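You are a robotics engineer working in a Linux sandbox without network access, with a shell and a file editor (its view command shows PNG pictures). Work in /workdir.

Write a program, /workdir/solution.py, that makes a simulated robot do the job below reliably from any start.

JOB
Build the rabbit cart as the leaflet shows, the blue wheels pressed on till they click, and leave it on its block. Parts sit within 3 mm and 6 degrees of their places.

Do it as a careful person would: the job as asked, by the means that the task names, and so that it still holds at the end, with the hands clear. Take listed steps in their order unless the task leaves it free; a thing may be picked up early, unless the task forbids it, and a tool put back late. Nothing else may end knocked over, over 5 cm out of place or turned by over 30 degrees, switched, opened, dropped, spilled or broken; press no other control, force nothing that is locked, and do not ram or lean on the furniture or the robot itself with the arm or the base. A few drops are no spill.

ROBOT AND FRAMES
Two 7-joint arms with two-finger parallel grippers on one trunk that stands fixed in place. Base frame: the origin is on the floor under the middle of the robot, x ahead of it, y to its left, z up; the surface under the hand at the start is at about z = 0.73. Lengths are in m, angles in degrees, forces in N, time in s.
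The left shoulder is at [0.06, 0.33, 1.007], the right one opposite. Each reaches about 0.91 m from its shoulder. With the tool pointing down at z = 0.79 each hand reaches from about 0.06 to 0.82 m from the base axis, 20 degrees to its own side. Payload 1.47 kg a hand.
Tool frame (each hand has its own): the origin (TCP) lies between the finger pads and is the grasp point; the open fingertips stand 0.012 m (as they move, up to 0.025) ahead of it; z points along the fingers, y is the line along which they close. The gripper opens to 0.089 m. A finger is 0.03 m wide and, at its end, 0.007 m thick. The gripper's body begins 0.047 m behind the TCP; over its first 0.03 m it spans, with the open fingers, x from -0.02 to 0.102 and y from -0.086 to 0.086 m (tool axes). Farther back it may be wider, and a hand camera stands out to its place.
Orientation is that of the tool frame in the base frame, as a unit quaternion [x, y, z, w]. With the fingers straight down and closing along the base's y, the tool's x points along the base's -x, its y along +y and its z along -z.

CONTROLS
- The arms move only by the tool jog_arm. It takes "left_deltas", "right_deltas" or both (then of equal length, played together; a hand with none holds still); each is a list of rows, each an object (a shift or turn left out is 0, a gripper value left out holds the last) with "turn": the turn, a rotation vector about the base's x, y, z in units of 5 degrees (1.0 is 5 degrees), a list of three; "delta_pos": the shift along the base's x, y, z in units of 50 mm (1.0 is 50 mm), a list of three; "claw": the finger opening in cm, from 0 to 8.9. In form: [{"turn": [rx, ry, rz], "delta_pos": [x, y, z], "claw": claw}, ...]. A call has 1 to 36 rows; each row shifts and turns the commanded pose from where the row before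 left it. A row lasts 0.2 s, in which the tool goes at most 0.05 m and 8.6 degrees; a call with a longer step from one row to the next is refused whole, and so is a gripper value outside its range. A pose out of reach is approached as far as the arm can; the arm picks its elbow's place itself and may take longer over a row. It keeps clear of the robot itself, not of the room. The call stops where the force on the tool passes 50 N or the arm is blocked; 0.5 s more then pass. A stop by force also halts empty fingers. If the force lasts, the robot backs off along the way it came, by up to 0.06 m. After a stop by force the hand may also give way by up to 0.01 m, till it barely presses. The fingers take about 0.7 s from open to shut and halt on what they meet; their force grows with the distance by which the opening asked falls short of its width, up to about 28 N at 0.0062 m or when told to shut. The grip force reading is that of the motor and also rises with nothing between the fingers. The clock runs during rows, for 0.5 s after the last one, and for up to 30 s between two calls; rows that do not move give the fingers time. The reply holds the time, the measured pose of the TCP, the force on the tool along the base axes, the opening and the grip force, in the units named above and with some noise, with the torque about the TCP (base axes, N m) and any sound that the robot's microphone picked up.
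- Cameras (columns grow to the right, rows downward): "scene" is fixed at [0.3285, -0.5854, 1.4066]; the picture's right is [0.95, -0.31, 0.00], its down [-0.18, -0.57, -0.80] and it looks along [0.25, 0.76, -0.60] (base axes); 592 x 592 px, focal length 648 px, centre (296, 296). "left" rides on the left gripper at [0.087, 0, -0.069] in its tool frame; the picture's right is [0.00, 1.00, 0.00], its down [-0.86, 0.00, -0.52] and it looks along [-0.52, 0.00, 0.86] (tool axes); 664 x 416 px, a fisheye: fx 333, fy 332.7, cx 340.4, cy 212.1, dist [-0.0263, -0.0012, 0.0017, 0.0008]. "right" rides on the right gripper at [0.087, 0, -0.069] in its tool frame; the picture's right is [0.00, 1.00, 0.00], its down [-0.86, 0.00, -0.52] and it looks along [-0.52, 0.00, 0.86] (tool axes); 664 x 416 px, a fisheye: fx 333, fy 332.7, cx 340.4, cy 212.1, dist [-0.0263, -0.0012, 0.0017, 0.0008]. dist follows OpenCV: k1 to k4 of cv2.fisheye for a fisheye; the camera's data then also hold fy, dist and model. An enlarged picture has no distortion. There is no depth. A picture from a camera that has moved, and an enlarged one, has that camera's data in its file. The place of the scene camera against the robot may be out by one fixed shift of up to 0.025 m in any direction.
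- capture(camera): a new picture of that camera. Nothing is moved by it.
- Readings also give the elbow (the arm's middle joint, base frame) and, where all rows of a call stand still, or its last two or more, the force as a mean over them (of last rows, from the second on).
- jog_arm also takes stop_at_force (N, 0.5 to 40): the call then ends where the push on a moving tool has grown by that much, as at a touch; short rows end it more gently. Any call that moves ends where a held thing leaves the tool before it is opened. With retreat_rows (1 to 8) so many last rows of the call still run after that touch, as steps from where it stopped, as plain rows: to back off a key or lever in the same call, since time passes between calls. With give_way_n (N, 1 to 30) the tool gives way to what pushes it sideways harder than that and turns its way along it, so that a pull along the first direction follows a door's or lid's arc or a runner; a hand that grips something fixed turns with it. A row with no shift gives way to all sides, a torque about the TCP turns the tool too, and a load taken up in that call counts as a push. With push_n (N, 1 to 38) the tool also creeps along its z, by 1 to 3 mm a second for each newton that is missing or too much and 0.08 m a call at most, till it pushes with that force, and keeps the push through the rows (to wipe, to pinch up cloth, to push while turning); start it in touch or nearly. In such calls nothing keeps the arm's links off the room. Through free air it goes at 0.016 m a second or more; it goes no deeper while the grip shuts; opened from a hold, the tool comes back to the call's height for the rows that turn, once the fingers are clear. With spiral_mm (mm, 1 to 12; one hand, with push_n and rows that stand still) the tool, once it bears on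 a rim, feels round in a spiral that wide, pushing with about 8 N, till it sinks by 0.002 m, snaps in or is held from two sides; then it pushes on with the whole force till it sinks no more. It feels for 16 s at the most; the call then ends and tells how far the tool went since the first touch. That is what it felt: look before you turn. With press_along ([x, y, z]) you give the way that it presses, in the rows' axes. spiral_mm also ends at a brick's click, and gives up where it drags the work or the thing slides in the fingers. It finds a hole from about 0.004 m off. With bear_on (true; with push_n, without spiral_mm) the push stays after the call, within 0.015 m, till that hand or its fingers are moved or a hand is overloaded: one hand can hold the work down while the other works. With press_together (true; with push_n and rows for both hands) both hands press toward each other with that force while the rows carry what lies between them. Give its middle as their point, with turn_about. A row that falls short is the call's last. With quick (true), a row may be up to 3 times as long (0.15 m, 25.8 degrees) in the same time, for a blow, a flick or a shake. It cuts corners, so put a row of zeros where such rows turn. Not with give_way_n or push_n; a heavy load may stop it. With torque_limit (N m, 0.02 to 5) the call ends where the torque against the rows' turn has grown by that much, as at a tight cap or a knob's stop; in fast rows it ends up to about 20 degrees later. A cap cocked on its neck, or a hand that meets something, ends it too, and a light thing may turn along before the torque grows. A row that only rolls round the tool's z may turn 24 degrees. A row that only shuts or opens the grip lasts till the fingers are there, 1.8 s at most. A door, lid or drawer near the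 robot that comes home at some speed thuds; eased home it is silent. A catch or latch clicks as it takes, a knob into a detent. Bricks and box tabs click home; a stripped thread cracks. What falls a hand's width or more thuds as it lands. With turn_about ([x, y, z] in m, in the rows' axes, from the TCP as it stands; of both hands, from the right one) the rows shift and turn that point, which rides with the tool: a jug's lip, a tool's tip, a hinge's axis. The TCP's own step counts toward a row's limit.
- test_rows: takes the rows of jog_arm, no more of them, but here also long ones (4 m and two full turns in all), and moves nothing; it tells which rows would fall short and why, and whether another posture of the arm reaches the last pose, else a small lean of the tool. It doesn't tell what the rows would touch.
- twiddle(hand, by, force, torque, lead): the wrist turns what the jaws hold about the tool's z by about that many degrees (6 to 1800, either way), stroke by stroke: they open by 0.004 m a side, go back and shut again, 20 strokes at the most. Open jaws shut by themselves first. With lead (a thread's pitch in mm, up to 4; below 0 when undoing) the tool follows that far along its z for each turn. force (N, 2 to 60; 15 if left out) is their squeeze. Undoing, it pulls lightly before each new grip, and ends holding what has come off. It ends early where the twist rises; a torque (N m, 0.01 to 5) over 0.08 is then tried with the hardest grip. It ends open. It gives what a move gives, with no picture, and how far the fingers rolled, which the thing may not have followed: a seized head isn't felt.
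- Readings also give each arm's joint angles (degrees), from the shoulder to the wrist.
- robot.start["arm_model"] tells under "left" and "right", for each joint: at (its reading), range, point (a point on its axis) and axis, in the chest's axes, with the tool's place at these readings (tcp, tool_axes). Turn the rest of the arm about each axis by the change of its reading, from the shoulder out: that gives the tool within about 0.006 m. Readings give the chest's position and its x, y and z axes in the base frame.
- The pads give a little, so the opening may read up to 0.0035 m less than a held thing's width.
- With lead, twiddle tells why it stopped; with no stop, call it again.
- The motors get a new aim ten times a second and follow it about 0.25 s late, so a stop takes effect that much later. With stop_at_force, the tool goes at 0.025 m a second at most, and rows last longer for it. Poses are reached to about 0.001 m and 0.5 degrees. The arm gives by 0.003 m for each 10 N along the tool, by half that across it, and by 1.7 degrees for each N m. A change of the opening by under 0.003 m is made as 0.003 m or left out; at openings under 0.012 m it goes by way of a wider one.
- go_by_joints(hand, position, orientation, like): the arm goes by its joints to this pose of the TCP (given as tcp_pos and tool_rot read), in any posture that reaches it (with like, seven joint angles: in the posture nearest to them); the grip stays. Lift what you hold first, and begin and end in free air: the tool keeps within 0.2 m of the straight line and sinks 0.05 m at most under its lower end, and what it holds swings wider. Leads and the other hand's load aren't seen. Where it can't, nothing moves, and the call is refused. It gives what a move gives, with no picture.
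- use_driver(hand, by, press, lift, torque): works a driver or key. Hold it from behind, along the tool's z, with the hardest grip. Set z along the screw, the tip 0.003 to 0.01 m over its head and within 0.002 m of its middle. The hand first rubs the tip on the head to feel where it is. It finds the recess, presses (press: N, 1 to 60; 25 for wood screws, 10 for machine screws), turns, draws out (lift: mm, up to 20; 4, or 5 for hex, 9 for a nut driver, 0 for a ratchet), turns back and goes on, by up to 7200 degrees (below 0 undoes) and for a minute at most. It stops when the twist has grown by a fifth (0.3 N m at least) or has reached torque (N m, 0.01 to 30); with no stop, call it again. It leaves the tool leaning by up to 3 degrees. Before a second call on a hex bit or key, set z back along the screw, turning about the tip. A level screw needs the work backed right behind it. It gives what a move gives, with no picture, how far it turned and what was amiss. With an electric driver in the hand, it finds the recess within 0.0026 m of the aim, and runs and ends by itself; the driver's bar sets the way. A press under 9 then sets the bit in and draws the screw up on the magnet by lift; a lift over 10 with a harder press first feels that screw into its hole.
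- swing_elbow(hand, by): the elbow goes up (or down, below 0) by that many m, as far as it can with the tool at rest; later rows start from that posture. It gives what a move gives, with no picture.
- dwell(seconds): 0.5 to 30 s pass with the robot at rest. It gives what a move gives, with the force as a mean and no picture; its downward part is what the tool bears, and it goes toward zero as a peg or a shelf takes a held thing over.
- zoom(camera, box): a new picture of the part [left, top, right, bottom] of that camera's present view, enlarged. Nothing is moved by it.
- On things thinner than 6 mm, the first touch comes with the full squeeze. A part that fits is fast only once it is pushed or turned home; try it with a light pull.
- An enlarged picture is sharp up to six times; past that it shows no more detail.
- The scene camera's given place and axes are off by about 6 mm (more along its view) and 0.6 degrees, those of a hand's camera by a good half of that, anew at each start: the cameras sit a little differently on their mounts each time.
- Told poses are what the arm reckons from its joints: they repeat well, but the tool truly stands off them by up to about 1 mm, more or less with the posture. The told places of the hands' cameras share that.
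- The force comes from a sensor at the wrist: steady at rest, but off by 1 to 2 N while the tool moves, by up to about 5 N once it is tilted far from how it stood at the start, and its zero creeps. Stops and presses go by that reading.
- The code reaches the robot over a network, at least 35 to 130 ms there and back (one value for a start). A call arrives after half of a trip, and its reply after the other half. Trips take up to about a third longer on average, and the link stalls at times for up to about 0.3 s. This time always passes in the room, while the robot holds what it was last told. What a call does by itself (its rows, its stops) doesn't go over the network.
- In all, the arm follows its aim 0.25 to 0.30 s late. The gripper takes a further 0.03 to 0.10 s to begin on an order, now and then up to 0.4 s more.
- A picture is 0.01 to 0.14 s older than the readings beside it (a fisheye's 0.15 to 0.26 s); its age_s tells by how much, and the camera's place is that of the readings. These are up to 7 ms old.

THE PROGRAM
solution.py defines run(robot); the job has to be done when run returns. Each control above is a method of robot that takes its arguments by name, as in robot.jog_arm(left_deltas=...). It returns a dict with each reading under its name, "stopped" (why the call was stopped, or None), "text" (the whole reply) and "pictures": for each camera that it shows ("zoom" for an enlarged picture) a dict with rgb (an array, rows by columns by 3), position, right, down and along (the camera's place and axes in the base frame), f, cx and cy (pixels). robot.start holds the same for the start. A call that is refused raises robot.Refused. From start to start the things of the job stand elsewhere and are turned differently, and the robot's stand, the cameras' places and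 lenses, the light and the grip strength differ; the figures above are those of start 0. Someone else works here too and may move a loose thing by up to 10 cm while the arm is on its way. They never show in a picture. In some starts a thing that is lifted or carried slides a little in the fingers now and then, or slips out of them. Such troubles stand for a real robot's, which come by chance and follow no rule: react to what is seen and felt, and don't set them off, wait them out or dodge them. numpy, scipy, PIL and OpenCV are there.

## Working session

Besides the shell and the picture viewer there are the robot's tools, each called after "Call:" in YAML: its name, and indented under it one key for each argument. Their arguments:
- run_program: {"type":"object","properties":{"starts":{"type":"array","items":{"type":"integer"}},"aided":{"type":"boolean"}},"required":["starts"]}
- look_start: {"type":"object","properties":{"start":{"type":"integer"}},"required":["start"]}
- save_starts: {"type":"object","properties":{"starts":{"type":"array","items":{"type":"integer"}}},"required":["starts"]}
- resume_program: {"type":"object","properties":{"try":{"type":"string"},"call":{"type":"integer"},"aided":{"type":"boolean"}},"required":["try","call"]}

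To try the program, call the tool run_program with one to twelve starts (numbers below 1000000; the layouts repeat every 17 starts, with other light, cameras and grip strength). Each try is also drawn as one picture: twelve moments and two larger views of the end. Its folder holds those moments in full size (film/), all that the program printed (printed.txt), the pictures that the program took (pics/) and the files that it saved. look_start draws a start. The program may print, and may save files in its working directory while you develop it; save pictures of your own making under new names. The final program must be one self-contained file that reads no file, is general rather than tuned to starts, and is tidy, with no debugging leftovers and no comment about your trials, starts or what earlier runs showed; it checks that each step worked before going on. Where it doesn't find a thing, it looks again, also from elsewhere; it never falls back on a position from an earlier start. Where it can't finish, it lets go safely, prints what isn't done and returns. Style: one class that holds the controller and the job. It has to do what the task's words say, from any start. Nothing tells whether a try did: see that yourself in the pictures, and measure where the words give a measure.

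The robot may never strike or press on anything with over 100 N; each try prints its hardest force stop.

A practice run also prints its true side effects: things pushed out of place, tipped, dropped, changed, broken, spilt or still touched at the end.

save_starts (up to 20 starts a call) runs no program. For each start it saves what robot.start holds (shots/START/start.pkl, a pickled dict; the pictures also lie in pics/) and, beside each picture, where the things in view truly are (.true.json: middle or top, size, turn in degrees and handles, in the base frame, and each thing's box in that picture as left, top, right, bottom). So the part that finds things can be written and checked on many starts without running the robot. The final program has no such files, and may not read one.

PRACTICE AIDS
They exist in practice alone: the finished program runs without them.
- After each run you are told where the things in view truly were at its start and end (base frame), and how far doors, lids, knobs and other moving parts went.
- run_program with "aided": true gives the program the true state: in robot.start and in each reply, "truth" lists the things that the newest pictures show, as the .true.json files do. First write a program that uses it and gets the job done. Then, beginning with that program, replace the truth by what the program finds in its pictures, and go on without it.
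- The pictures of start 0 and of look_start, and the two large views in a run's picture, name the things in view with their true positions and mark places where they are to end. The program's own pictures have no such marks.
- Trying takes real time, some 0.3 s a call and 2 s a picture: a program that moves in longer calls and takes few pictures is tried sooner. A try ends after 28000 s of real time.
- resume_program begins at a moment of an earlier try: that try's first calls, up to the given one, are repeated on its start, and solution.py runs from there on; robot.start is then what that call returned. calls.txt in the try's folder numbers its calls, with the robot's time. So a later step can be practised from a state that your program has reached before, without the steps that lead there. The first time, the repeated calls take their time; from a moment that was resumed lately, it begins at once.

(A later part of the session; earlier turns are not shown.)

```bash
cd /workdir && awk '/fit_part the rabbit/{p=1} p' runs/023_start11/log.txt | grep -E "=watch_entry|=feel|!!|=plan|=line_up|set_down" | sed -E 's/z\[[^]]*\] x/x/' | cut -c1-190 | head -75
```

```text
 317.2   =plan rabbit plan rabbit (5, -1, 200) cost 0.0 pad [-17.7   0.   57.5] tool [-108.  -194.8   60. ] (h-0 l-0,-20) -> (h0 l0,-20) 0.1s
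 327.8    =feel True e [0.  0.4 0.2] [ 0.  -0.  -0.1] F [ 0.2  0.2 -0.4]  0.0s
 332.6   =feel True e [-0.2 -1.3  0. ] [0.4 0.1 0.3] F [ 0.2  0.1 -0.4]  0.0s
 341.4   =watch_entry {'gap': 49.99, 'miss': 1.44, 'angle': 1.29} grip [-17.5   0.2  57.5] [ 19.9   0.2 -53.7] body [45.7  0.5 -0.1] x[57.3  0.5  0. ] 1.0s
 345.0    =feel True e [0.3 0.2 0.3] [-0.1 -0.1  0.1] F [ 0.1  0.2 -0.5]  0.0s
 345.0    =watch_entry {'gap': 24.38, 'miss': 0.43, 'angle': 0.28} grip [-17.8   0.2  57.4] [ 19.8   0.2 -53.8] body [45.9  0.3 -0.3] x[57.3  0.7  0.2] 1.4s
 347.8    =feel True e [ 0.3 -0.4 -0.7] [ 0.3  0.6 -0.2] F [ 0.2  0.2 -0.4]  0.0s
 347.8    =watch_entry {'gap': 23.41, 'miss': 0.44, 'angle': 0.45} grip [-18.    0.3  57.1] [ 19.7   0.1 -53.8] body [45.8  0.3 -0.2] x[57.3  0.6  0.1] 0.9s
 347.8   =line_up 24 {'gap': 23.41, 'miss': 0.44, 'angle': 0.45} 2.3s
 350.1   =feel False e [-0.1  0.5  5.6] [ 0.   0.  -0.1] F [0.1 0.3 0.5] STOP 0.0s
 350.1   =watch_entry {'gap': 20.51, 'miss': 0.5, 'angle': 0.64} grip [-17.9   0.3  57.2] [ 19.7   0.3 -53.8] body [45.9  0.2 -0.4] x[57.3  0.6  0.1] 1.3s
 352.8   =watch_entry {'gap': 23.37, 'miss': 0.77, 'angle': 0.49} grip [-17.9   0.6  57.6] [ 19.6   0.  -53.8] body [46.   0.3 -0.3] x[57.3  0.6  0.1] 1.6s
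 355.7    =feel True e [0.7 0.5 0.4] [-0.3 -0.3  0.3] F [ 0.2  0.3 -0.5]  0.0s
 356.9    =watch_entry {'gap': 24.57, 'miss': 0.43, 'angle': 0.24} grip [-17.8   0.4  57.4] [ 19.7   0.2 -53.8] body [45.9  0.4 -0.3] x[57.3  0.6  0.1] 1.7s
 356.9   =line_up 24 {'gap': 24.57, 'miss': 0.43, 'angle': 0.24} 1.7s
 360.1   =feel False e [0.3 0.  5.2] [0. 0. 0.] F [-0.1  0.3  0.8] STOP 0.0s
 360.1   =watch_entry {'gap': 20.52, 'miss': 0.43, 'angle': 0.38} grip [-18.1   0.5  57.2] [ 19.7   0.  -53.8] body [46.   0.2 -0.4] x[57.3  0.6  0.1] 1.8s
 363.3   =watch_entry {'gap': 23.39, 'miss': 0.38, 'angle': 0.32} grip [-17.8   0.5  57.3] [ 19.7   0.1 -53.8] body [46.   0.3 -0.2] x[57.3  0.6  0.1] 1.7s
 366.3    =feel True e [-0.4 -0.3  0.4] [-0.2 -0.2  0.2] F [ 0.1  0.3 -0.4]  0.0s
 367.5    =watch_entry {'gap': 24.48, 'miss': 0.38, 'angle': 0.59} grip [-18.    0.2  57.1] [ 19.8   0.4 -53.8] body [46.   0.3 -0.3] x[57.3  0.6  0.1] 1.4s
 370.3    =feel True e [ 0.7 -0.1  0.3] [ 0.5  0.  -0.3] F [ 0.   0.5 -0.6]  0.0s
 371.7    =watch_entry {'gap': 23.89, 'miss': 0.84, 'angle': 0.72} grip [-17.9   0.2  57.3] [ 19.6   0.2 -53.8] body [45.9  0.4 -0.2] x[57.3  0.6  0.1] 1.6s
 374.7    =feel True e [ 0.2 -0.2 -0.2] [ 0.1 -0.1  0.3] F [ 0.   0.3 -0.5]  0.0s
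 374.7    =watch_entry {'gap': 23.94, 'miss': 0.39, 'angle': 0.29} grip [-17.8   0.3  57.4] [ 19.6   0.1 -53.8] body [46.   0.3 -0.3] x[57.3  0.6  0.1] 1.8s
 374.7   =line_up 24 {'gap': 23.94, 'miss': 0.39, 'angle': 0.29} 4.9s
 377.9   =feel False e [-0.2  0.6  5.6] [-0.  0. -0.] F [-1.8 -0.4  3.3] STOP 0.0s
 377.9   =watch_entry {'gap': 20.61, 'miss': 0.53, 'angle': 0.38} grip [-18.    0.2  57.5] [ 19.8   0.4 -53.8] body [46.   0.2 -0.4] x[57.3  0.5  0. ] 1.8s
 381.1   =watch_entry {'gap': 23.8, 'miss': 0.33, 'angle': 0.4} grip [-17.8   0.5  57.5] [ 19.6   0.1 -53.8] body [46.   0.4 -0.2] x[57.3  0.6  0.1] 1.8s
 384.3    =feel True e [ 0.2 -0.1 -0.4] [ 0.1 -0.2 -0.1] F [ 0.1  0.2 -0.6]  0.0s
 384.3    =watch_entry {'gap': 23.88, 'miss': 0.85, 'angle': 0.46} grip [-18.    0.4  57.1] [ 19.9   0.2 -53.7] body [46.1  0.4 -0.2] x[57.3  0.6  0.2] 1.8s
 384.3   =line_up 24 {'gap': 23.88, 'miss': 0.85, 'angle': 0.46} 1.8s
 387.6   =feel False e [-0.3  0.2  2.6] [-0.   0.1 -0. ] F [-0.2 -0.1 -0.2] STOP 0.0s
 387.6   =watch_entry {'gap': 17.54, 'miss': 0.93, 'angle': 0.9} grip [-18.    0.1  57.2] [ 19.8   0.4 -53.8] body [46.2  0.3 -0.3] x[57.3  0.6  0.1] 1.8s
 391.0   =watch_entry {'gap': 24.28, 'miss': 1.03, 'angle': 0.97} grip [-17.8   0.2  56.9] [ 19.9   0.4 -53.7] body [46.2  0.4 -0.2] x[57.3  0.7  0.2] 1.8s
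 394.2    =feel True e [0.3 0.  0.4] [-0.2  0.2 -0.2] F [ 0.1  0.2 -0.6]  0.0s
 402.8    =watch_entry {'gap': 24.27, 'miss': 0.53, 'angle': 0.38} grip [-17.9   0.5  57.1] [ 19.7   0.2 -53.8] body [46.2  0.3 -0.3] x[57.3  0.6  0.1] 1.9s
 402.8   =line_up 24 {'gap': 24.27, 'miss': 0.53, 'angle': 0.38} 1.9s
 406.0   =feel False e [-0.2  0.2  5.6] [0. 0. 0.] F [0.3 0.3 0.4] STOP 0.0s
 406.0   =watch_entry {'gap': 20.46, 'miss': 0.72, 'angle': 0.6} grip [-17.9   0.5  57.4] [ 19.7   0.  -53.8] body [46.2  0.2 -0.4] x[57.3  0.6  0.1] 2.0s
 409.4   =watch_entry {'gap': 24.22, 'miss': 1.08, 'angle': 0.5} grip [-18.1   0.2  57.3] [ 19.8   0.4 -53.8] body [46.3  0.3 -0.3] x[57.3  0.6  0.1] 1.6s
 412.3    =feel True e [ 0.1 -0.7 -0.1] [-0.  -0.3 -0.1] F [-0.1  0.  -0.4]  0.0s
 414.8    =watch_entry {'gap': 23.86, 'miss': 0.47, 'angle': 0.47} grip [-18.1   0.3  57.4] [ 19.9   0.2 -53.7] body [46.2  0.4 -0.2] x[57.3  0.6  0.1] 1.9s
 414.8   =line_up 24 {'gap': 23.86, 'miss': 0.47, 'angle': 0.47} 1.9s
 418.3   =feel False e [ 0.2 -0.2  1.9] [0.1 0.1 0. ] F [ 0.   0.4 -0.5] STOP 0.0s
 418.3   =watch_entry {'gap': 17.08, 'miss': 0.98, 'angle': 0.45} grip [-18.    0.1  57.1] [ 19.8   0.5 -53.8] body [46.4 -0.1 -0.3] x[57.3  0.9  0.1] 1.9s
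 421.5    =feel True e [-0.   0.2  0.4] [0.1 0.1 0.2] F [ 0.2  0.3 -0.5]  0.0s
 422.7    =watch_entry {'gap': 15.22, 'miss': 1.38, 'angle': 0.37} grip [-18.1  -0.2  57.3] [ 19.9   0.9 -53.7] body [46.4 -0.2 -0.4] x[57.3  1.   0.1] 2.0s
 426.1    =feel True e [-0.1  0.4  0.3] [ 0.3  0.2 -0.4] F [ 0.1  2.9 -0.7]  0.0s
 429.8    =watch_entry {'gap': 15.19, 'miss': 0.93, 'angle': 1.17} grip [-18.2  -0.4  57.4] [ 19.9   1.  -53.7] body [46.4  0.1 -0. ] x[57.3  1.1  0.1] 1.7s
 429.8   =line_up 15 {'gap': 15.19, 'miss': 0.93, 'angle': 1.17} 3.8s
 432.6   =feel False e [-0.  -0.3 14.3] [ 0.2  0.1 -0.1] F [ 0.   3.  -1.5] STOP 0.0s
 432.6   =watch_entry {'gap': 14.28, 'miss': 1.14, 'angle': 0.98} grip [-18.   -0.4  57.1] [ 19.8   1.2 -53.7] body [46.5  0.2  0.1] x[57.3  1.   0.1] 1.4s
 435.4   =watch_entry {'gap': 16.01, 'miss': 1.22, 'angle': 2.22} grip [-17.9  -0.3  57.1] [ 19.8   1.  -53.7] body [46.5  0.3  0.4] x[57.3  0.9 -0. ] 1.4s
 438.4    =feel True e [0.1 0.8 1.9] [0.2 0.3 0.3] F [-1.7  4.4 -0.6]  0.0s
 446.9    =watch_entry {'gap': 13.52, 'miss': 0.91, 'angle': 2.0} grip [-18.   -0.2  57. ] [ 19.8   1.1 -53.7] body [47.2  1.4  1.9] x[57.3  0.8  0.3] 1.4s
 449.6    =feel False e [-0.5  2.2 -0.8] [-0.6 -0.2  0.2] F [ 0.1  2.3 -0.6] STOP 0.0s
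 449.6   =line_up 15 {'gap': 13.96, 'miss': 1.03, 'angle': 0.64} 1.4s
 450.7   =feel False e [-0.3  0.  13.4] [ 0.2  0.  -0.1] F [-0.1  2.1 -0.9] STOP 0.0s
 450.7   =watch_entry {'gap': 13.64, 'miss': 0.92, 'angle': 0.61} grip [-18.1  -0.4  57.3] [ 19.8   0.8 -53.8] body [47.1  1.1  1.4] x[57.3  0.7  0.1] 1.7s
 453.8   !! insert the rabbit does not go in
 453.8  !! fit_part the rabbit does not go in
 470.1    =feel True e [ 0.2  0.9 -0.4] [-0.2 -0.1 -0. ] F [ 0.   0.4 -0.1]  0.0s
 547.0   =plan carrot plan carrot (18, 1, 210) cost 0.7 pad [-24.    0.   52.8] tool [  57.3 -244.6   57.5] (h60 l26,-15) -> (h50 l23,-19) 0.2s
 547.0   =plan carrot plan carrot (18, 1, 210) cost 0.7 pad [-24.    0.   52.8] tool [ -17.7 -244.6   56.9] (h60 l26,-15) -> (h50 l23,-19) 0.1s
 553.8    =feel True e [ 0.7  0.1 -0. ] [-0.1  0.2  0. ] F [ 0.1  0.7 -0.4]  0.0s
 558.5   =feel True e [ 0.2  1.1 -0.1] [ 0.  -0.3 -0. ] F [ 0.   0.6 -0.3]  0.0s
 566.3   =watch_entry {'gap': 50.74, 'miss': 0.07, 'angle': 0.18} grip [-23.1   0.7  53. ] [ 28.7  -0.  -49.6] body [47.   0.1 -0. ] x[57.3  0.7 -0. ] 1.0s
 569.7    =feel True e [ 0.6 -0.5 -0.6] [-0.3 -0.   0.3] F [ 0.   0.4 -0.4]  0.0s
 569.7    =watch_entry {'gap': 27.07, 'miss': 1.08, 'angle': 0.3} grip [-23.4   0.6  53. ] [ 28.7   0.1 -49.6] body [47.1  0.1 -0.1] x[57.3  0.7  0.1] 1.1s
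 572.1    =feel True e [-0.1  0.2  0.1] [ 0.3  0.2 -0.2] F [ 0.   0.4 -0.5]  0.0s
 572.1    =watch_entry {'gap': 28.18, 'miss': 0.69, 'angle': 0.34} grip [-23.8   0.5  52.8] [ 28.8   0.1 -49.6] body [47.1  0.1 -0.2] x[57.3  0.7  0.1] 1.1s
 572.1   =line_up 28 {'gap': 28.18, 'miss': 0.69, 'angle': 0.34} 2.2s
 575.8   =feel True e [0.1 0.4 0.3] [-0.1 -0.  -0. ] F [ 0.2  0.1 -0.5]  0.0s
 575.8   =watch_entry {'gap': 2.39, 'miss': 0.87, 'angle': 0.43} grip [-23.4   0.5  52.7] [ 28.8   0.3 -49.6] body [47.1  0.  -0.1] x[57.3  0.9  0.1] 0.9s
 583.1   =plan carrot plan carrot (18, 1, 220) cost 1.0 pad [-26.3   0.   48.4] tool [  54.6 -249.3   53.8] (h60 l35,-20) -> (h70 l37,-14) 0.3s
```

```bash
cd /workdir && ls && wc -l src/* && cat mk.sh
```

```text
dev
mk.sh
pics
runs
shots
show_truth.py
solution.py
src
start0
  239 src/1_geometry.py
  320 src/2_vision.py
  130 src/3_plans.py
  753 src/4_job.py
 1442 total
#!/bin/bash
# mk.sh          -> final solution.py ; mk.sh dev [extra.py] -> with logging wrapper
cd /workdir
cat src/*.py > solution.py
if [ "$1" = dev ]; then cat dev/wrap.py $2 >> solution.py; fi
python -c "import solution" && rm -f log.txt
```

```bash
cd /workdir && cat src/1_geometry.py
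```

```text
"""Builds the rabbit cart: two axles, two blue wheels, the rabbit and two carrots.

All poses are 4 x 4 matrices in the board's frame (origin in the middle of the mat, z up).
Things are modelled as coloured convex pieces. A hand's camera is located by the mat's grid, and
a thing by fitting its outline to the colour edges in the pictures.
"""
from collections import Counter
from contextlib import suppress
from functools import lru_cache
from types import SimpleNamespace as Record

import cv2
import numpy as np
from scipy.linalg import block_diag
from scipy.ndimage import gaussian_filter, map_coordinates
from scipy.spatial import ConvexHull
from scipy.spatial.transform import Rotation

MM = 0.001
X, Y, Z = np.eye(3)
HANDS = ("left", "right")


# ---------------------------------------------------------------- poses

def turn(axis, degrees):
    return Rotation.from_rotvec(np.radians(degrees) * np.asarray(axis, float)).as_matrix()


def frame(rotation=np.eye(3), origin=(0, 0, 0)):
    pose = np.eye(4)
    pose[:3, :3], pose[:3, 3] = rotation, origin
    return pose


def shifted(pose, by):
    return frame(pose[:3, :3], pose[:3, 3] + by)


def turned(pose, rotation, about):
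    return frame(rotation @ pose[:3, :3], about + rotation @ (pose[:3, 3] - about))


def inverse(pose):
    return frame(pose[:3, :3].T, -pose[:3, :3].T @ pose[:3, 3])


def mapped(pose, points):
    return np.asarray(points) @ pose[:3, :3].T + pose[:3, 3]


def unit(vectors):
    return vectors / (np.linalg.norm(vectors, axis=-1, keepdims=True) + 1e-12)


def turn_between(start, end):
    """The rotation vector, in degrees, that takes one pose's axes to the other's."""
    return np.degrees(Rotation.from_matrix(end[:3, :3] @ start[:3, :3].T).as_rotvec())


def angle_between(a, b):
    return np.degrees(np.arctan2(np.linalg.norm(np.cross(a, b)), np.dot(a, b)))


def swing(a, b):
    """The smallest rotation that takes direction a to direction b."""
    return turn(unit(np.cross(a, b)), angle_between(a, b))


def tool_axes(heading, lean):
    """Fingers down with the camera toward `heading`, then leaning so that the camera comes on top."""
    return turn(Z, heading) @ turn(X, 180) @ turn(Y, lean)


# ---------------------------------------------------------------- shapes (sizes in mm)

def piece(colour, corners):
    corners = np.array(corners, float) * MM
    hull = ConvexHull(corners)
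    centre = (corners.min(0) + corners.max(0)) / 2
    return Record(colour=colour, corners=corners[hull.vertices], centre=centre,
                  radius=np.linalg.norm(corners - centre, axis=1).max(),
                  planes=np.unique(hull.equations.round(7), axis=0),
                  triangles=corners[hull.simplices], normals=hull.equations[:, :3])


def box(colour, xs, ys, zs):
    return piece(colour, [(x, y, z) for x in xs for y in ys for z in zs])


def oval(u, v, long, short=None, lean=0):
    t = np.linspace(0, 2 * np.pi, 32, endpoint=False)
    rim = np.c_[long * np.cos(t), (short or long) * np.sin(t)]
    return rim @ turn(Z, lean)[:2, :2].T + (u, v)


def lathe(colour, profile, x=0, y=0):
    """A round piece along z, from (z, radius) pairs."""
    return piece(colour, [(u, v, z) for z, radius in profile for u, v in oval(x, y, radius)])


def plate(colour, outline, ys):
    """An (x, z) outline drawn out along y."""
    return piece(colour, [(x, y, z) for x, z in outline for y in ys])


def depth_inside(part, points):
    """How far each point lies inside a piece; below 0 outside it."""
    return -(points @ part.planes[:, :3].T + part.planes[:, 3]).max(-1)


def shape(pieces, spacing=2.5):
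    """A thing's pieces, with points spread evenly over its outer skin."""
    random = np.random.default_rng(0)
    points, normals, colours = [], [], []
    for part in pieces:
        a, b, c = part.triangles.transpose(1, 0, 2)
        ends = np.cumsum(np.linalg.norm(np.cross(b - a, c - a), axis=1) / 2 / (spacing * MM) ** 2)
        index = np.searchsorted(ends, np.arange(0.5, ends[-1]))
        skin = np.einsum("nk,nkd->nd", random.dirichlet([1, 1, 1], len(index)), part.triangles[index])
        bare = np.ones(len(index), bool)
        for other in pieces:
            bare &= depth_inside(other, skin + 0.06 * MM * part.normals[index]) < 0
        points.append(skin[bare])
        normals.append(part.normals[index][bare])
        colours += [part.colour] * bare.sum()
    hull = piece("grey", np.vstack([part.corners for part in pieces]) / MM)
    return Record(pieces=pieces, skin=np.vstack(points), normals=np.vstack(normals),
                  colours=np.array(colours), hull=hull, corners=hull.corners, centre=hull.centre)


def wheel_pieces(colour):
    """A wheel about z, its cap toward -z."""
    return [lathe(colour, [(-6, 25.3), (-5.3, 26), (5.3, 26), (6, 25.3)]),
            lathe("grey", [(-6.1, 7), (-5, 7)])]


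def rabbit_pieces():
    """The rabbit in the x-z plane, its nose toward -x and the foot of its tab at the origin."""
    outlines = [[(-8.4, 0), (8.4, 0), (11.1, 3.3), (11.1, 22), (-11.1, 22), (-11.1, 3.3)],
                np.vstack([oval(-21.1, 24.2, 4.3), oval(12, 24.2, 4.3)]),
                np.maximum(oval(4.3, 38.4, 22.3, 19.5), (-50, 20)), oval(26.8, 31.2, 6.2),
                oval(-16.6, 56.2, 14.7, 11.3, 10), oval(-14, 77, 15.9, 5, 93.5), oval(-4.4, 75.5, 17.3, 5.7, 68)]
    layers = [("grey", (-2.5, -2.4)), ("card", (-2.4, 2.4)), ("grey", (2.4, 2.5))]
    return ([plate(colour, outline, ys) for outline in outlines for colour, ys in layers]
            + [plate("red", oval(-4.1, 77.4, 10.4, 2.2, 68), (side * 2.4, side * 2.6)) for side in (-1, 1)])


def body_pieces():
    """The body above the middle of its block, its slot toward -x; z counts from the mat."""
    wall = [(side * x, z) for side in (-1, 1) for x, z in [(62.2, 19.8), (72, 45.3), (72, 77)]]
    pieces = [plate("card", [(x, min(max(z, 34), 69.9)) for x, z in wall], (-33, 33)),
              box("green", (-67, 67), (-32.4, 32.4), (69, 70.05)),
              box("dark", (-41.1, -18.9), (-2.6, 2.6), (69, 70.1))]
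    for side in (-1, 1):
        pieces += [plate("card", wall, (side * 32.4, side * 37.35)),
                   box("card", (side * 67, side * 72), (-33, 33), (60, 77)),
                   box("yellow", (-66, 66), (side * 37, side * 37.55), (65.1, 70.7)),
                   lathe("dark", [(69, 8.25), (70.1, 8.25)], 38, side * 15)]
        pieces += [plate("dark", oval(x, 31, 4.2), (side * 37, side * 37.4)) for x in (-45, 45)]
    return pieces


def finger_reach(width):
    """How far the fingertips stand ahead of the TCP at an opening, both in mm."""
    return np.sqrt(55 ** 2 - (width / 2 - 9) ** 2) - 30.3


def finger_pieces(width):
    """The fingers as they look at an opening: pads, plates and backings, in the tool's frame."""
    def rounded(half_width, front, radius, length):
        corner = [(half_width - radius, 0), (half_width - 0.3 * radius, 0.3 * radius),
                  (half_width, radius), (half_width, length)]
        return [(side * x, front - back) for side in (-1, 1) for x, back in corner]

    tip = finger_reach(width)
    layers = [(rounded(14.2, tip - 1, 3, 37), 0, 1.8), (rounded(16.6, tip, 4, 41), 1.8, 6.9),
              (rounded(9, tip - 12.1, 0, 33), 6, 13.7)]
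    return [plate("dark", outline, (side * (width / 2 + inner), side * (width / 2 + outer)))
            for side in (-1, 1) for outline, inner, outer in layers]


@lru_cache(maxsize=None)
def hand_pieces(width):
    """The room that the gripper takes up, in the tool's frame: four pieces of fingers, then the rest."""
    tip, half = finger_reach(width), width / 2
    finger = [(15.2, tip + 0.4), (16.6, tip - 4), (16.6, tip - 41)]
    links = [(half + 2, tip - 38), (half + 16, tip - 38), (half + 50, tip - 62), (half + 46, tip - 82), (10, -70)]
    return ([plate("grey", [(end * x, z) for end in (-1, 1) for x, z in finger], (side * half, side * (half + 7)))
             for side in (-1, 1)]
            + [box("grey", (-9, 9), (side * half, side * (half + 13.7)), (tip - 12, tip - 45)) for side in (-1, 1)]
            + [piece("grey", [(x, side * y, z) for x in (-14, 14) for y, z in links]) for side in (-1, 1)]
            + [plate("grey", [(-19, -46), (27, -46), (-38, -150), (38, -150)], (-53, 53)),
               box("grey", (-57, -25), (-22, 22), (-118, -81)),
               plate("grey", [(70, -76), (97, -59), (113, -86), (86, -102)], (-15, 15)),
               plate("grey", [(30, -130), (30, -116), (88, -98), (80, -86)], (-7, 7)),
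               lathe("grey", [(-150, 53), (-180, 53), (-240, 115), (-290, 115)])])


WHEEL_HOLDER = shape([box("grey", (-21, 21), (-12, 12), (0, 8))])
SHAPES = {
    "board": shape([box("mat", (-160, 160), (-280, 280), (-0.5, 0)),
                    box("card", (-160, 160), (-280, 280), (-20, -0.5))], 50),
    "leaflet": shape([plate("print", [(180, -20), (185, -20), (370, 260), (375, 260)], (-320, 320))], 12),
    "body": shape(body_pieces()),
    "axle": shape(wheel_pieces("red") + [lathe("bright", [(5, 3.95), (91.6, 3.95), (94.2, 2.3)])]),
    "wheel": shape(wheel_pieces("blue") + [lathe("dark", [(5, 4.1), (6.05, 4.1)])]),
    "rabbit": shape(rabbit_pieces()),
    "carrot": shape([lathe("orange", [(0, 1), (8, 7.5), (46.4, 9.15), (52.2, 6.9)]),
                     lathe("green", [(52.2, 2.5), (70.2, 6.5), (74.1, 4)])]),
    "body holder": shape([box("card", (-28, 28), (-31.5, 31.5), (0, 34))]),
    "axle holder": shape(WHEEL_HOLDER.pieces + [box("grey", (-10, 10), (-70, -63), (0, 29))]),
    "wheel holder": WHEEL_HOLDER,
    "rabbit holder": shape([box("grey", (-11, 11), (-9, 9), (0, 14))]),
    "carrot holder": shape([box("grey", (-14.5, 14.5), (-14.5, 14.5), (0, 20))]),
}
MARKS = {"body": "green", "axle": "red", "wheel": "blue", "carrot": "orange", "rabbit": "grey"}


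def thing(kind, pose):
    return Record(kind=kind, pieces=SHAPES[kind].pieces, pose=pose)


def middle(item):
    return mapped(item.pose, SHAPES[item.kind].centre)


def ground(points):
    """The height of the mat, or of the table beside it, under points."""
    return np.where((abs(points[..., :2]) < (0.163, 0.283)).all(-1), 0, -0.02)


def touches(pieces, pose, points, margin):
    """Whether any of the points comes within `margin` of the pieces at a pose."""
    def close(corners, points):
        return points[((points > corners.min(0) - margin) & (points < corners.max(0) + margin)).all(1)]

    local = mapped(inverse(pose), close(mapped(pose, np.vstack([part.corners for part in pieces])), points))
    return any((depth_inside(part, close(part.corners, local)) > -margin).any() for part in pieces)
```

```bash
cd /workdir && cat src/2_vision.py
```

```text
# ---------------------------------------------------------------- pictures

TINTS = {"mat": (-0.33, -0.13), "green": (-0.45, -0.62), "red": (1.1, 0.0), "orange": (0.62, -0.9),
         "blue": (-0.55, 0.52), "card": (0.18, -0.42), "yellow": (0.2, -1.35), "grey": (0.0, -0.05)}
COLOURS = [*TINTS, "dark", "bright"]


def make_view(picture, camera, cast):
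    """A picture with a likeness map for each colour; the mat's own tint tells the colour cast."""
    rgb = cv2.GaussianBlur(picture["rgb"].astype(np.float32), (0, 0), 0.8)
    light = np.log(rgb + 8)
    tint = np.dstack([light[..., 0] - light[..., 1], light[..., 2] - light[..., 1]])
    sparse = tint[::4, ::4].reshape(-1, 2) - TINTS["mat"]
    for radius in (0.16, 0.12, 0.08):
        near = np.linalg.norm(sparse - cast, axis=1) < radius
        if near.mean() > 0.02:
            cast = np.median(sparse[near], axis=0)
    tint = (tint - np.float32(cast)) * np.clip((rgb.max(2, keepdims=True) - 12) / 24, 0, 1)
    nearness = {name: (0.004 + ((tint - np.float32(value)) ** 2).sum(2)) ** -3 for name, value in TINTS.items()}
    total = sum(nearness.values())
    likeness = {name: value / total for name, value in nearness.items()}
    likeness["dark"], likeness["bright"] = 4 - light.max(2), light.max(2) - 4.5
    return Record(rgb=rgb, likeness=likeness, cast=cast, camera=camera, f=picture["f"], hands=[],
                  middle=np.array([picture["cx"], picture["cy"]]) - 0.5, size=np.array(rgb.shape[1::-1]))


def camera_of(picture):
    u, _, v = np.linalg.svd(np.column_stack([picture["right"], picture["down"], picture["along"]]))
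    return frame(u @ v, picture["position"])


def project(view, points):
    """Pixels and depths of points."""
    local = mapped(inverse(view.camera), points)
    depth = np.maximum(local[..., 2], 1e-4)
    return view.middle + view.f * local[..., :2] / depth[..., None], depth


def rays(view, pixels):
    flat = (np.asarray(pixels) - view.middle) / view.f
    return unit(np.concatenate([flat, np.ones_like(flat[..., :1])], -1)) @ view.camera[:3, :3].T


def in_picture(view, pixels, margin=0):
    return ((pixels >= margin) & (pixels <= view.size - 1 - margin)).all(-1)


def sample(image, pixels):
    return map_coordinates(image, [pixels[..., 1], pixels[..., 0]], order=1, mode="nearest")


def first_hits(view, pixels, things):
    """Distance, colour and index of the thing that each pixel shows first."""
    directions = rays(view, pixels)
    distance = np.full(len(pixels), np.inf)
    colour, owner = np.full(len(pixels), "grey", "U6"), np.full(len(pixels), -1)
    for number, item in enumerate(things):
        eye = mapped(inverse(item.pose), view.camera[:3, 3])
        local = directions @ item.pose[:3, :3]
        for part in item.pieces:
            to_centre = part.centre - eye
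            near = np.flatnonzero(to_centre @ to_centre - (local @ to_centre) ** 2 < part.radius ** 2)
            slope = local[near] @ part.planes[:, :3].T + 1e-12
            crossing = -(part.planes[:, :3] @ eye + part.planes[:, 3]) / slope
            enter = np.where(slope < 0, crossing, -np.inf).max(1)
            leave = np.where(slope > 0, crossing, np.inf).min(1)
            hit = (enter > 0.02) & (enter < leave) & (enter < distance[near])
            distance[near[hit]], colour[near[hit]], owner[near[hit]] = enter[hit], part.colour, number
    return distance, colour, owner


def outline(view, item, others):
    """Points of a thing's outline that show as colour edges, with the colours on both sides."""
    points, outward, inner = [np.zeros((0, 3))], [np.zeros((0, 2))], []
    for part in item.pieces:
        corners = mapped(item.pose, part.corners)
        pixels, depth = project(view, corners)
        if depth.min() < 0.01:
            continue
        order = cv2.convexHull(np.float32(pixels), returnPoints=False)[:, 0]
        after = np.roll(order, -1)
        sides = pixels[after] - pixels[order]
        lengths = np.linalg.norm(sides, axis=1)
        ends = np.cumsum(lengths)
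        along = np.arange(2, ends[-1], max(4, view.f * MM / depth.mean()))
        k = np.searchsorted(ends, along)
        share = (1 - (ends[k] - along) / lengths[k])[:, None]
        points.append(corners[order[k]] * (1 - share) + corners[after[k]] * share)
        outward.append(unit(sides[k, ::-1] * (1, -1)))
        inner += [part.colour] * len(k)
    points, outward, inner = np.vstack(points), np.vstack(outward), np.array(inner, "U6")
    pixels, _ = project(view, points)
    keep = in_picture(view, pixels, 6)
    points, outward, inner, pixels = points[keep], outward[keep], inner[keep], pixels[keep]
    things = [item] + others + view.hands
    _, shown, owner = first_hits(view, pixels - 2.5 * outward, things)
    beyond, outer, _ = first_hits(view, pixels + 2.5 * outward, things)
    _, _, rim_owner = first_hits(view, pixels - 0.2 * outward, things)
    distance = np.linalg.norm(points - view.camera[:3, 3], axis=1)
    keep = (shown == inner) & (owner == 0) & (rim_owner == 0) & (outer != inner) & (beyond > distance - 4 * MM)
    return points[keep], outward[keep], inner[keep], outer[keep]


def peak(values, index):
    """Where between its neighbours each row's greatest value lies."""
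    row = np.arange(len(values))
    before, top, after = (values[row, np.clip(index + k, 0, values.shape[1] - 1)] for k in (-1, 0, 1))
    return index + np.clip(0.5 * (after - before) / np.maximum(2 * top - before - after, 1e-9), -0.5, 0.5)


def sightings(view, points, pixels, across):
    """For points seen on lines through `pixels`: the planes through the camera that they lie in."""
    normals = unit(np.cross(rays(view, pixels), rays(view, pixels + across[:, ::-1] * (1, -1))))
    pixel = project(view, points)[1] / view.f
    return np.c_[points, normals, normals @ view.camera[:3, 3], 0.4 * pixel + 0.03 * MM]


def edge_sightings(view, item, others, reach):
    """Looks up to `reach` across a thing's outline for its edges; also counts the places tried."""
    points, outward, inner, outer = outline(view, item, others)
    if not len(points):
        return np.zeros((0, 8)), 0
    pixels, depth = project(view, points)
    span = np.clip(reach * view.f / depth, 2.5, 70)[:, None]
    steps = np.arange(-int(span.max()) - 4, int(span.max()) + 5)
    line = pixels[:, None] + steps[:, None] * outward[:, None]
    contrast = np.zeros(line.shape[:2])
    for name, likeness in view.likeness.items():
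        for side, sign in ((inner == name, 0.5), (outer == name, -0.5)):
            contrast[side] += sign * sample(likeness, line[side])
    score = sum(np.roll(contrast, k, 1) - np.roll(contrast, -k, 1) for k in (1, 2, 3)) / 3
    score *= (abs(steps) <= span) * (1 - 0.3 * abs(steps) / span)
    best = score.argmax(1)
    fine = np.arange(-3, 3.1, 0.5)
    line = pixels[:, None] + (steps[best, None] + fine)[..., None] * outward[:, None]
    colours = np.stack([sample(view.rgb[..., k], line) for k in range(3)], -1)
    change = np.einsum("nsk,nk->ns", colours[:, 2:] - colours[:, :-2], unit(colours[:, -1] - colours[:, 0]))
    offset = steps[best] - 2.5 + 0.5 * peak(change, change[:, 1:-1].argmax(1) + 1)
    found = score.max(1) > 0.28
    return sightings(view, points, pixels + offset[:, None] * outward, outward)[found], len(points)


def board_sightings(view, reach):
    return edge_sightings(view, thing("board", np.eye(4)), [], reach)


def grid_sightings(view, reach):
    """Looks up to `reach` across the mat's grid lines for their bright ridges."""
    xs, ys = np.arange(-150, 151, 20), np.arange(-270, 271, 20)
    along_y = [(x, y + k, 0) for x in xs for y in ys[:-1] for k in (5, 10, 15)]
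    along_x = [(x + k, y, 0) for x in xs[:-1] for y in ys for k in (5, 10, 15)]
    points = np.array(along_y + along_x) * MM
    directions = np.repeat([Y, X], [len(along_y), len(along_x)], axis=0)
    pixels, depth = project(view, points)
    tangent = unit(project(view, points + 0.1 * MM * directions)[0] - pixels)
    across = tangent[:, ::-1] * (1, -1)
    scale = abs(((project(view, points + MM * np.cross(directions, Z))[0] - pixels) * across).sum(1))
    mat = cv2.erode(cv2.blur(view.likeness["mat"], (7, 7)), np.ones((9, 9), np.uint8))
    keep = in_picture(view, pixels, 8) & (sample(mat, pixels) > 0.6) & (scale > 0.6)
    if keep.sum() < 30:
        return np.zeros((0, 8)), 0
    points, pixels, tangent, across, scale = (a[keep] for a in (points, pixels, tangent, across, scale))
    grey, blur = np.log(view.rgb.mean(2) + 8), max(0.6, 0.25 * np.median(scale))
    ridges = gaussian_filter(grey, blur) - gaussian_filter(grey, 2 + 2 * blur)
    span = np.maximum(reach / MM * scale, 2)[:, None]
    steps = np.arange(-span.max() - 1, span.max() + 1, 0.5)
    line = pixels[:, None] + steps[:, None] * across[:, None]
    ridge = sum(sample(ridges, line + k * tangent[:, None]) for k in (-3, -1.5, 0, 1.5, 3)) / 5
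    best = (ridge * (abs(steps) <= span)).argmax(1)
    offset = steps[0] + 0.5 * peak(ridge, best)
    found = ridge[np.arange(len(best)), best] > 0.008
    return sightings(view, points, pixels + offset[:, None] * across, across)[found], len(points)


def fit_pose(find, pose, centre, reaches, shift, tilt, axes=np.eye(3)):
    """Moves a pose till the points that find(pose, reach) gives lie in their planes.

    The pose is expected within `shift` (m) at `centre` and `tilt` (degrees) of where it starts, along `axes`.
    Gives the pose, the share of the places tried that agree with it, and their number.
    """
    stiffness = block_diag(*(axes / np.square(spread) @ axes.T for spread in (shift, np.radians(tilt))))
    moved = np.zeros(6)
    for reach in reaches:
        seen, tried = find(pose, reach)
        if len(seen) < 8:
            return pose, 0.0, tried
        points, normals, offsets, noise = seen[:, :3], seen[:, 3:6], seen[:, 6], seen[:, 7]
        error = (points * normals).sum(1) - offsets
        slopes = np.c_[normals, np.cross(points - centre, normals)]
        step = np.zeros(6)
        for tolerance in reach * 0.6 ** np.arange(1, 7):
            weights = 0.1 / noise ** 2 / (1 + ((error + slopes @ step) / np.maximum(tolerance, noise)) ** 2)
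            step = -np.linalg.solve((slopes.T * weights) @ slopes + stiffness,
                                    slopes.T @ (weights * error) + stiffness @ moved)
        pose = shifted(turned(pose, Rotation.from_rotvec(step[3:]).as_matrix(), centre), step[:3])
        centre, moved = centre + step[:3], moved + step
    agree = abs(error + slopes @ step) < 2 * noise + 0.15 * MM
    return pose, agree.sum() / tried, tried


def fit_thing(item, views, others, reach, *expected):
    """Fits a thing's outline to the pictures; gives its pose, how well it agrees and on how many points."""
    def find(pose, within):
        seen = [edge_sightings(view, Record(pieces=item.pieces, pose=pose), others, within) for view in views]
        return np.vstack([rows for rows, _ in seen]), sum(tried for _, tried in seen)

    centre = mapped(item.pose, np.mean([part.centre for part in item.pieces], axis=0))
    reaches = [reach * 0.5 ** k for k in range(5) if reach * 0.5 ** k > MM] + [MM, 0.7 * MM]
    return fit_pose(find, item.pose, centre, reaches, *expected)


def fit_camera(view, find, reaches, shift, tilt):
    """Moves a view's camera till the board is seen where it is; tells whether that worked."""
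    camera = view.camera

    def in_old_frame(pose, reach):
        view.camera = inverse(pose) @ camera
        seen, tried = find(view, reach)
        normals = seen[:, 3:6] @ pose[:3, :3].T
        return np.c_[mapped(pose, seen[:, :3]), normals, normals @ camera[:3, 3], seen[:, 7]], tried

    pose, agreement, _ = fit_pose(in_old_frame, np.eye(4), camera[:3, 3], reaches, shift, tilt)
    view.camera = inverse(pose) @ camera if agreement > 0.5 else camera
    return agreement > 0.5


def evidence(view, known):
    """For each colour a map from -1 to 1 of where it shows; 0 where known things explain the picture."""
    grid = np.stack(np.meshgrid(*(np.arange(1.5, side, 4) for side in view.size)), -1)
    expected = first_hits(view, grid.reshape(-1, 2), known + view.hands)[1].reshape(grid.shape[:2])
    explained = np.zeros(view.rgb.shape[:2], bool)
    for name in set(expected.ravel()) - {"mat"}:
        near = cv2.resize(cv2.dilate(np.uint8(expected == name), None), tuple(map(int, view.size))) > 0
        explained |= near & (view.likeness[name] > 0.25) if name in COLOURS else near
    return np.stack([np.where(explained, 0, 2 * np.clip(view.likeness[name], 0, 1) - 1) for name in COLOURS])


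def cover(kind, rotations, centres, views, maps, count):
    """For each of many poses: how much of the thing's skin shows in its own colours."""
    model = SHAPES[kind]
    chosen = np.linspace(0, len(model.skin) - 1, count).astype(int)
    channels = np.array([COLOURS.index(name) for name in model.colours[chosen]])
    points = (model.skin[chosen] - model.centre) @ rotations.transpose(0, 2, 1) + centres[:, None]
    normals = model.normals[chosen] @ rotations.transpose(0, 2, 1)
    total = np.zeros(len(centres))
    for view, found in zip(views, maps):
        pixels = project(view, points)[0]
        facing = np.maximum((normals * unit(view.camera[:3, 3] - points)).sum(-1), 0) * in_picture(view, pixels)
        column, row = np.clip(pixels + 0.5, 0, view.size - 1).astype(int).transpose(2, 0, 1)
        total += (facing * found[channels, row, column]).mean(1)
    return total


def guesses(kind, views, maps, random):
    """Turns and centres to start a search from, on the rays of unexplained pixels in the thing's colour."""
    channel, points = COLOURS.index(MARKS[kind]), [np.zeros((0, 3))]
    for view, found in zip(views, maps):
        spots = np.argwhere(cv2.erode(np.uint8(found[channel] > 0.3), None))[:, ::-1]
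        if len(spots):
            directions, eye = rays(view, random.choice(spots, 8000)), view.camera[:3, 3]
            heights = 0.11 * random.random(len(directions)) ** 2
            points.append(eye + directions * ((heights - eye[2]) / directions[:, 2])[:, None])
    points = np.vstack(points)
    points = points[(abs(points[:, :2]) < (0.22, 0.45)).all(1)]
    votes = random.random(len(points)) / 2
    for view, found in zip(views, maps):
        pixels = project(view, points)[0]
        votes += sample(found[channel], pixels) * in_picture(view, pixels)
    points = np.repeat(points[np.argsort(-votes)[:600]], 6, axis=0)
    rotations = Rotation.from_quat(random.normal(size=(len(points) + 1, 4))).as_matrix()[1:]
    model = SHAPES[kind]
    marks = random.choice(model.skin[model.colours == MARKS[kind]], len(points)) - model.centre
    return rotations, points - np.einsum("nij,nj->ni", rotations, marks)


def search(kind, views, known, near=None):
    """The pose in which a thing best explains the pictures, anywhere or close to `near`; else None."""
    random, model = np.random.default_rng(0), SHAPES[kind]
    maps = [evidence(view, known) for view in views]

    def scatter(rotations, centres, copies, shift, tilt):
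        count = len(centres) * copies
        spread = random.random((count, 1)) * (np.arange(count) % copies > 0)[:, None]
        turns = Rotation.from_rotvec(spread * random.normal(0, np.radians(tilt), (count, 3))).as_matrix()
        rotations = turns @ np.repeat(rotations, copies, axis=0)
        centres = np.repeat(centres, copies, axis=0) + spread * random.normal(0, shift, (count, 3))
        foot = (rotations[:, 2] @ (model.corners - model.centre).T).min(1)
        centres[:, 2] = np.maximum(centres[:, 2], ground(centres) - foot)
        return rotations, centres, cover(kind, rotations, centres, views, maps, 250)

    def fitted(rotation, centre):
        start = thing(kind, frame(rotation, centre - rotation @ model.centre))
        pose, agreement, tried = fit_thing(start, views, known, 6 * MM, 8 * MM, 15)
        area = cover(kind, pose[None, :3, :3], mapped(pose, [model.centre]), views, maps, 2000)[0]
        return Record(pose=pose, worth=agreement * area * (agreement > 0.5 and tried > 40 and area > 0.03))

    if near is None:
        rotations, centres = guesses(kind, views, maps, random)
        if not len(centres):
            return None
        rotations, centres, scores = scatter(rotations, centres, 1, 0, 0)
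    else:
        rotations, centres, scores = scatter(near[None, :3, :3], mapped(near, [model.centre]), 2000, 15 * MM, 20)
    for keep, shift, tilt in [(60, 12, 40), (50, 10, 30), (40, 8, 25), (30, 6, 20), (20, 5, 15),
                              (16, 4, 10), (12, 3, 8), (10, 2, 6), (10, 2, 4)]:
        best = np.argsort(-scores)[:keep]
        copies = 900 // keep
        rotations, centres, scores = scatter(rotations[best], centres[best], copies, shift * MM, tilt)
        best = scores.reshape(keep, copies).argmax(1) + copies * np.arange(keep)
        rotations, centres, scores = rotations[best], centres[best], scores[best]
    halves = [turn(axis, 180) for axis in (X, Y, Z)]
    rotations = np.array([rotation @ half for rotation in rotations for half in [np.eye(3), *halves]])
    centres = np.repeat(centres, len(halves) + 1, axis=0)
    order = np.argsort(-cover(kind, rotations, centres, views, maps, 2000))
    best = max((fitted(rotations[k], centres[k]) for k in order[:5]), key=lambda fit: fit.worth)
    flipped = [fitted(best.pose[:3, :3] @ half, mapped(best.pose, model.centre)) for half in halves]
    best = max([best, *flipped], key=lambda fit: fit.worth)
    return best.pose if best.worth else None
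```

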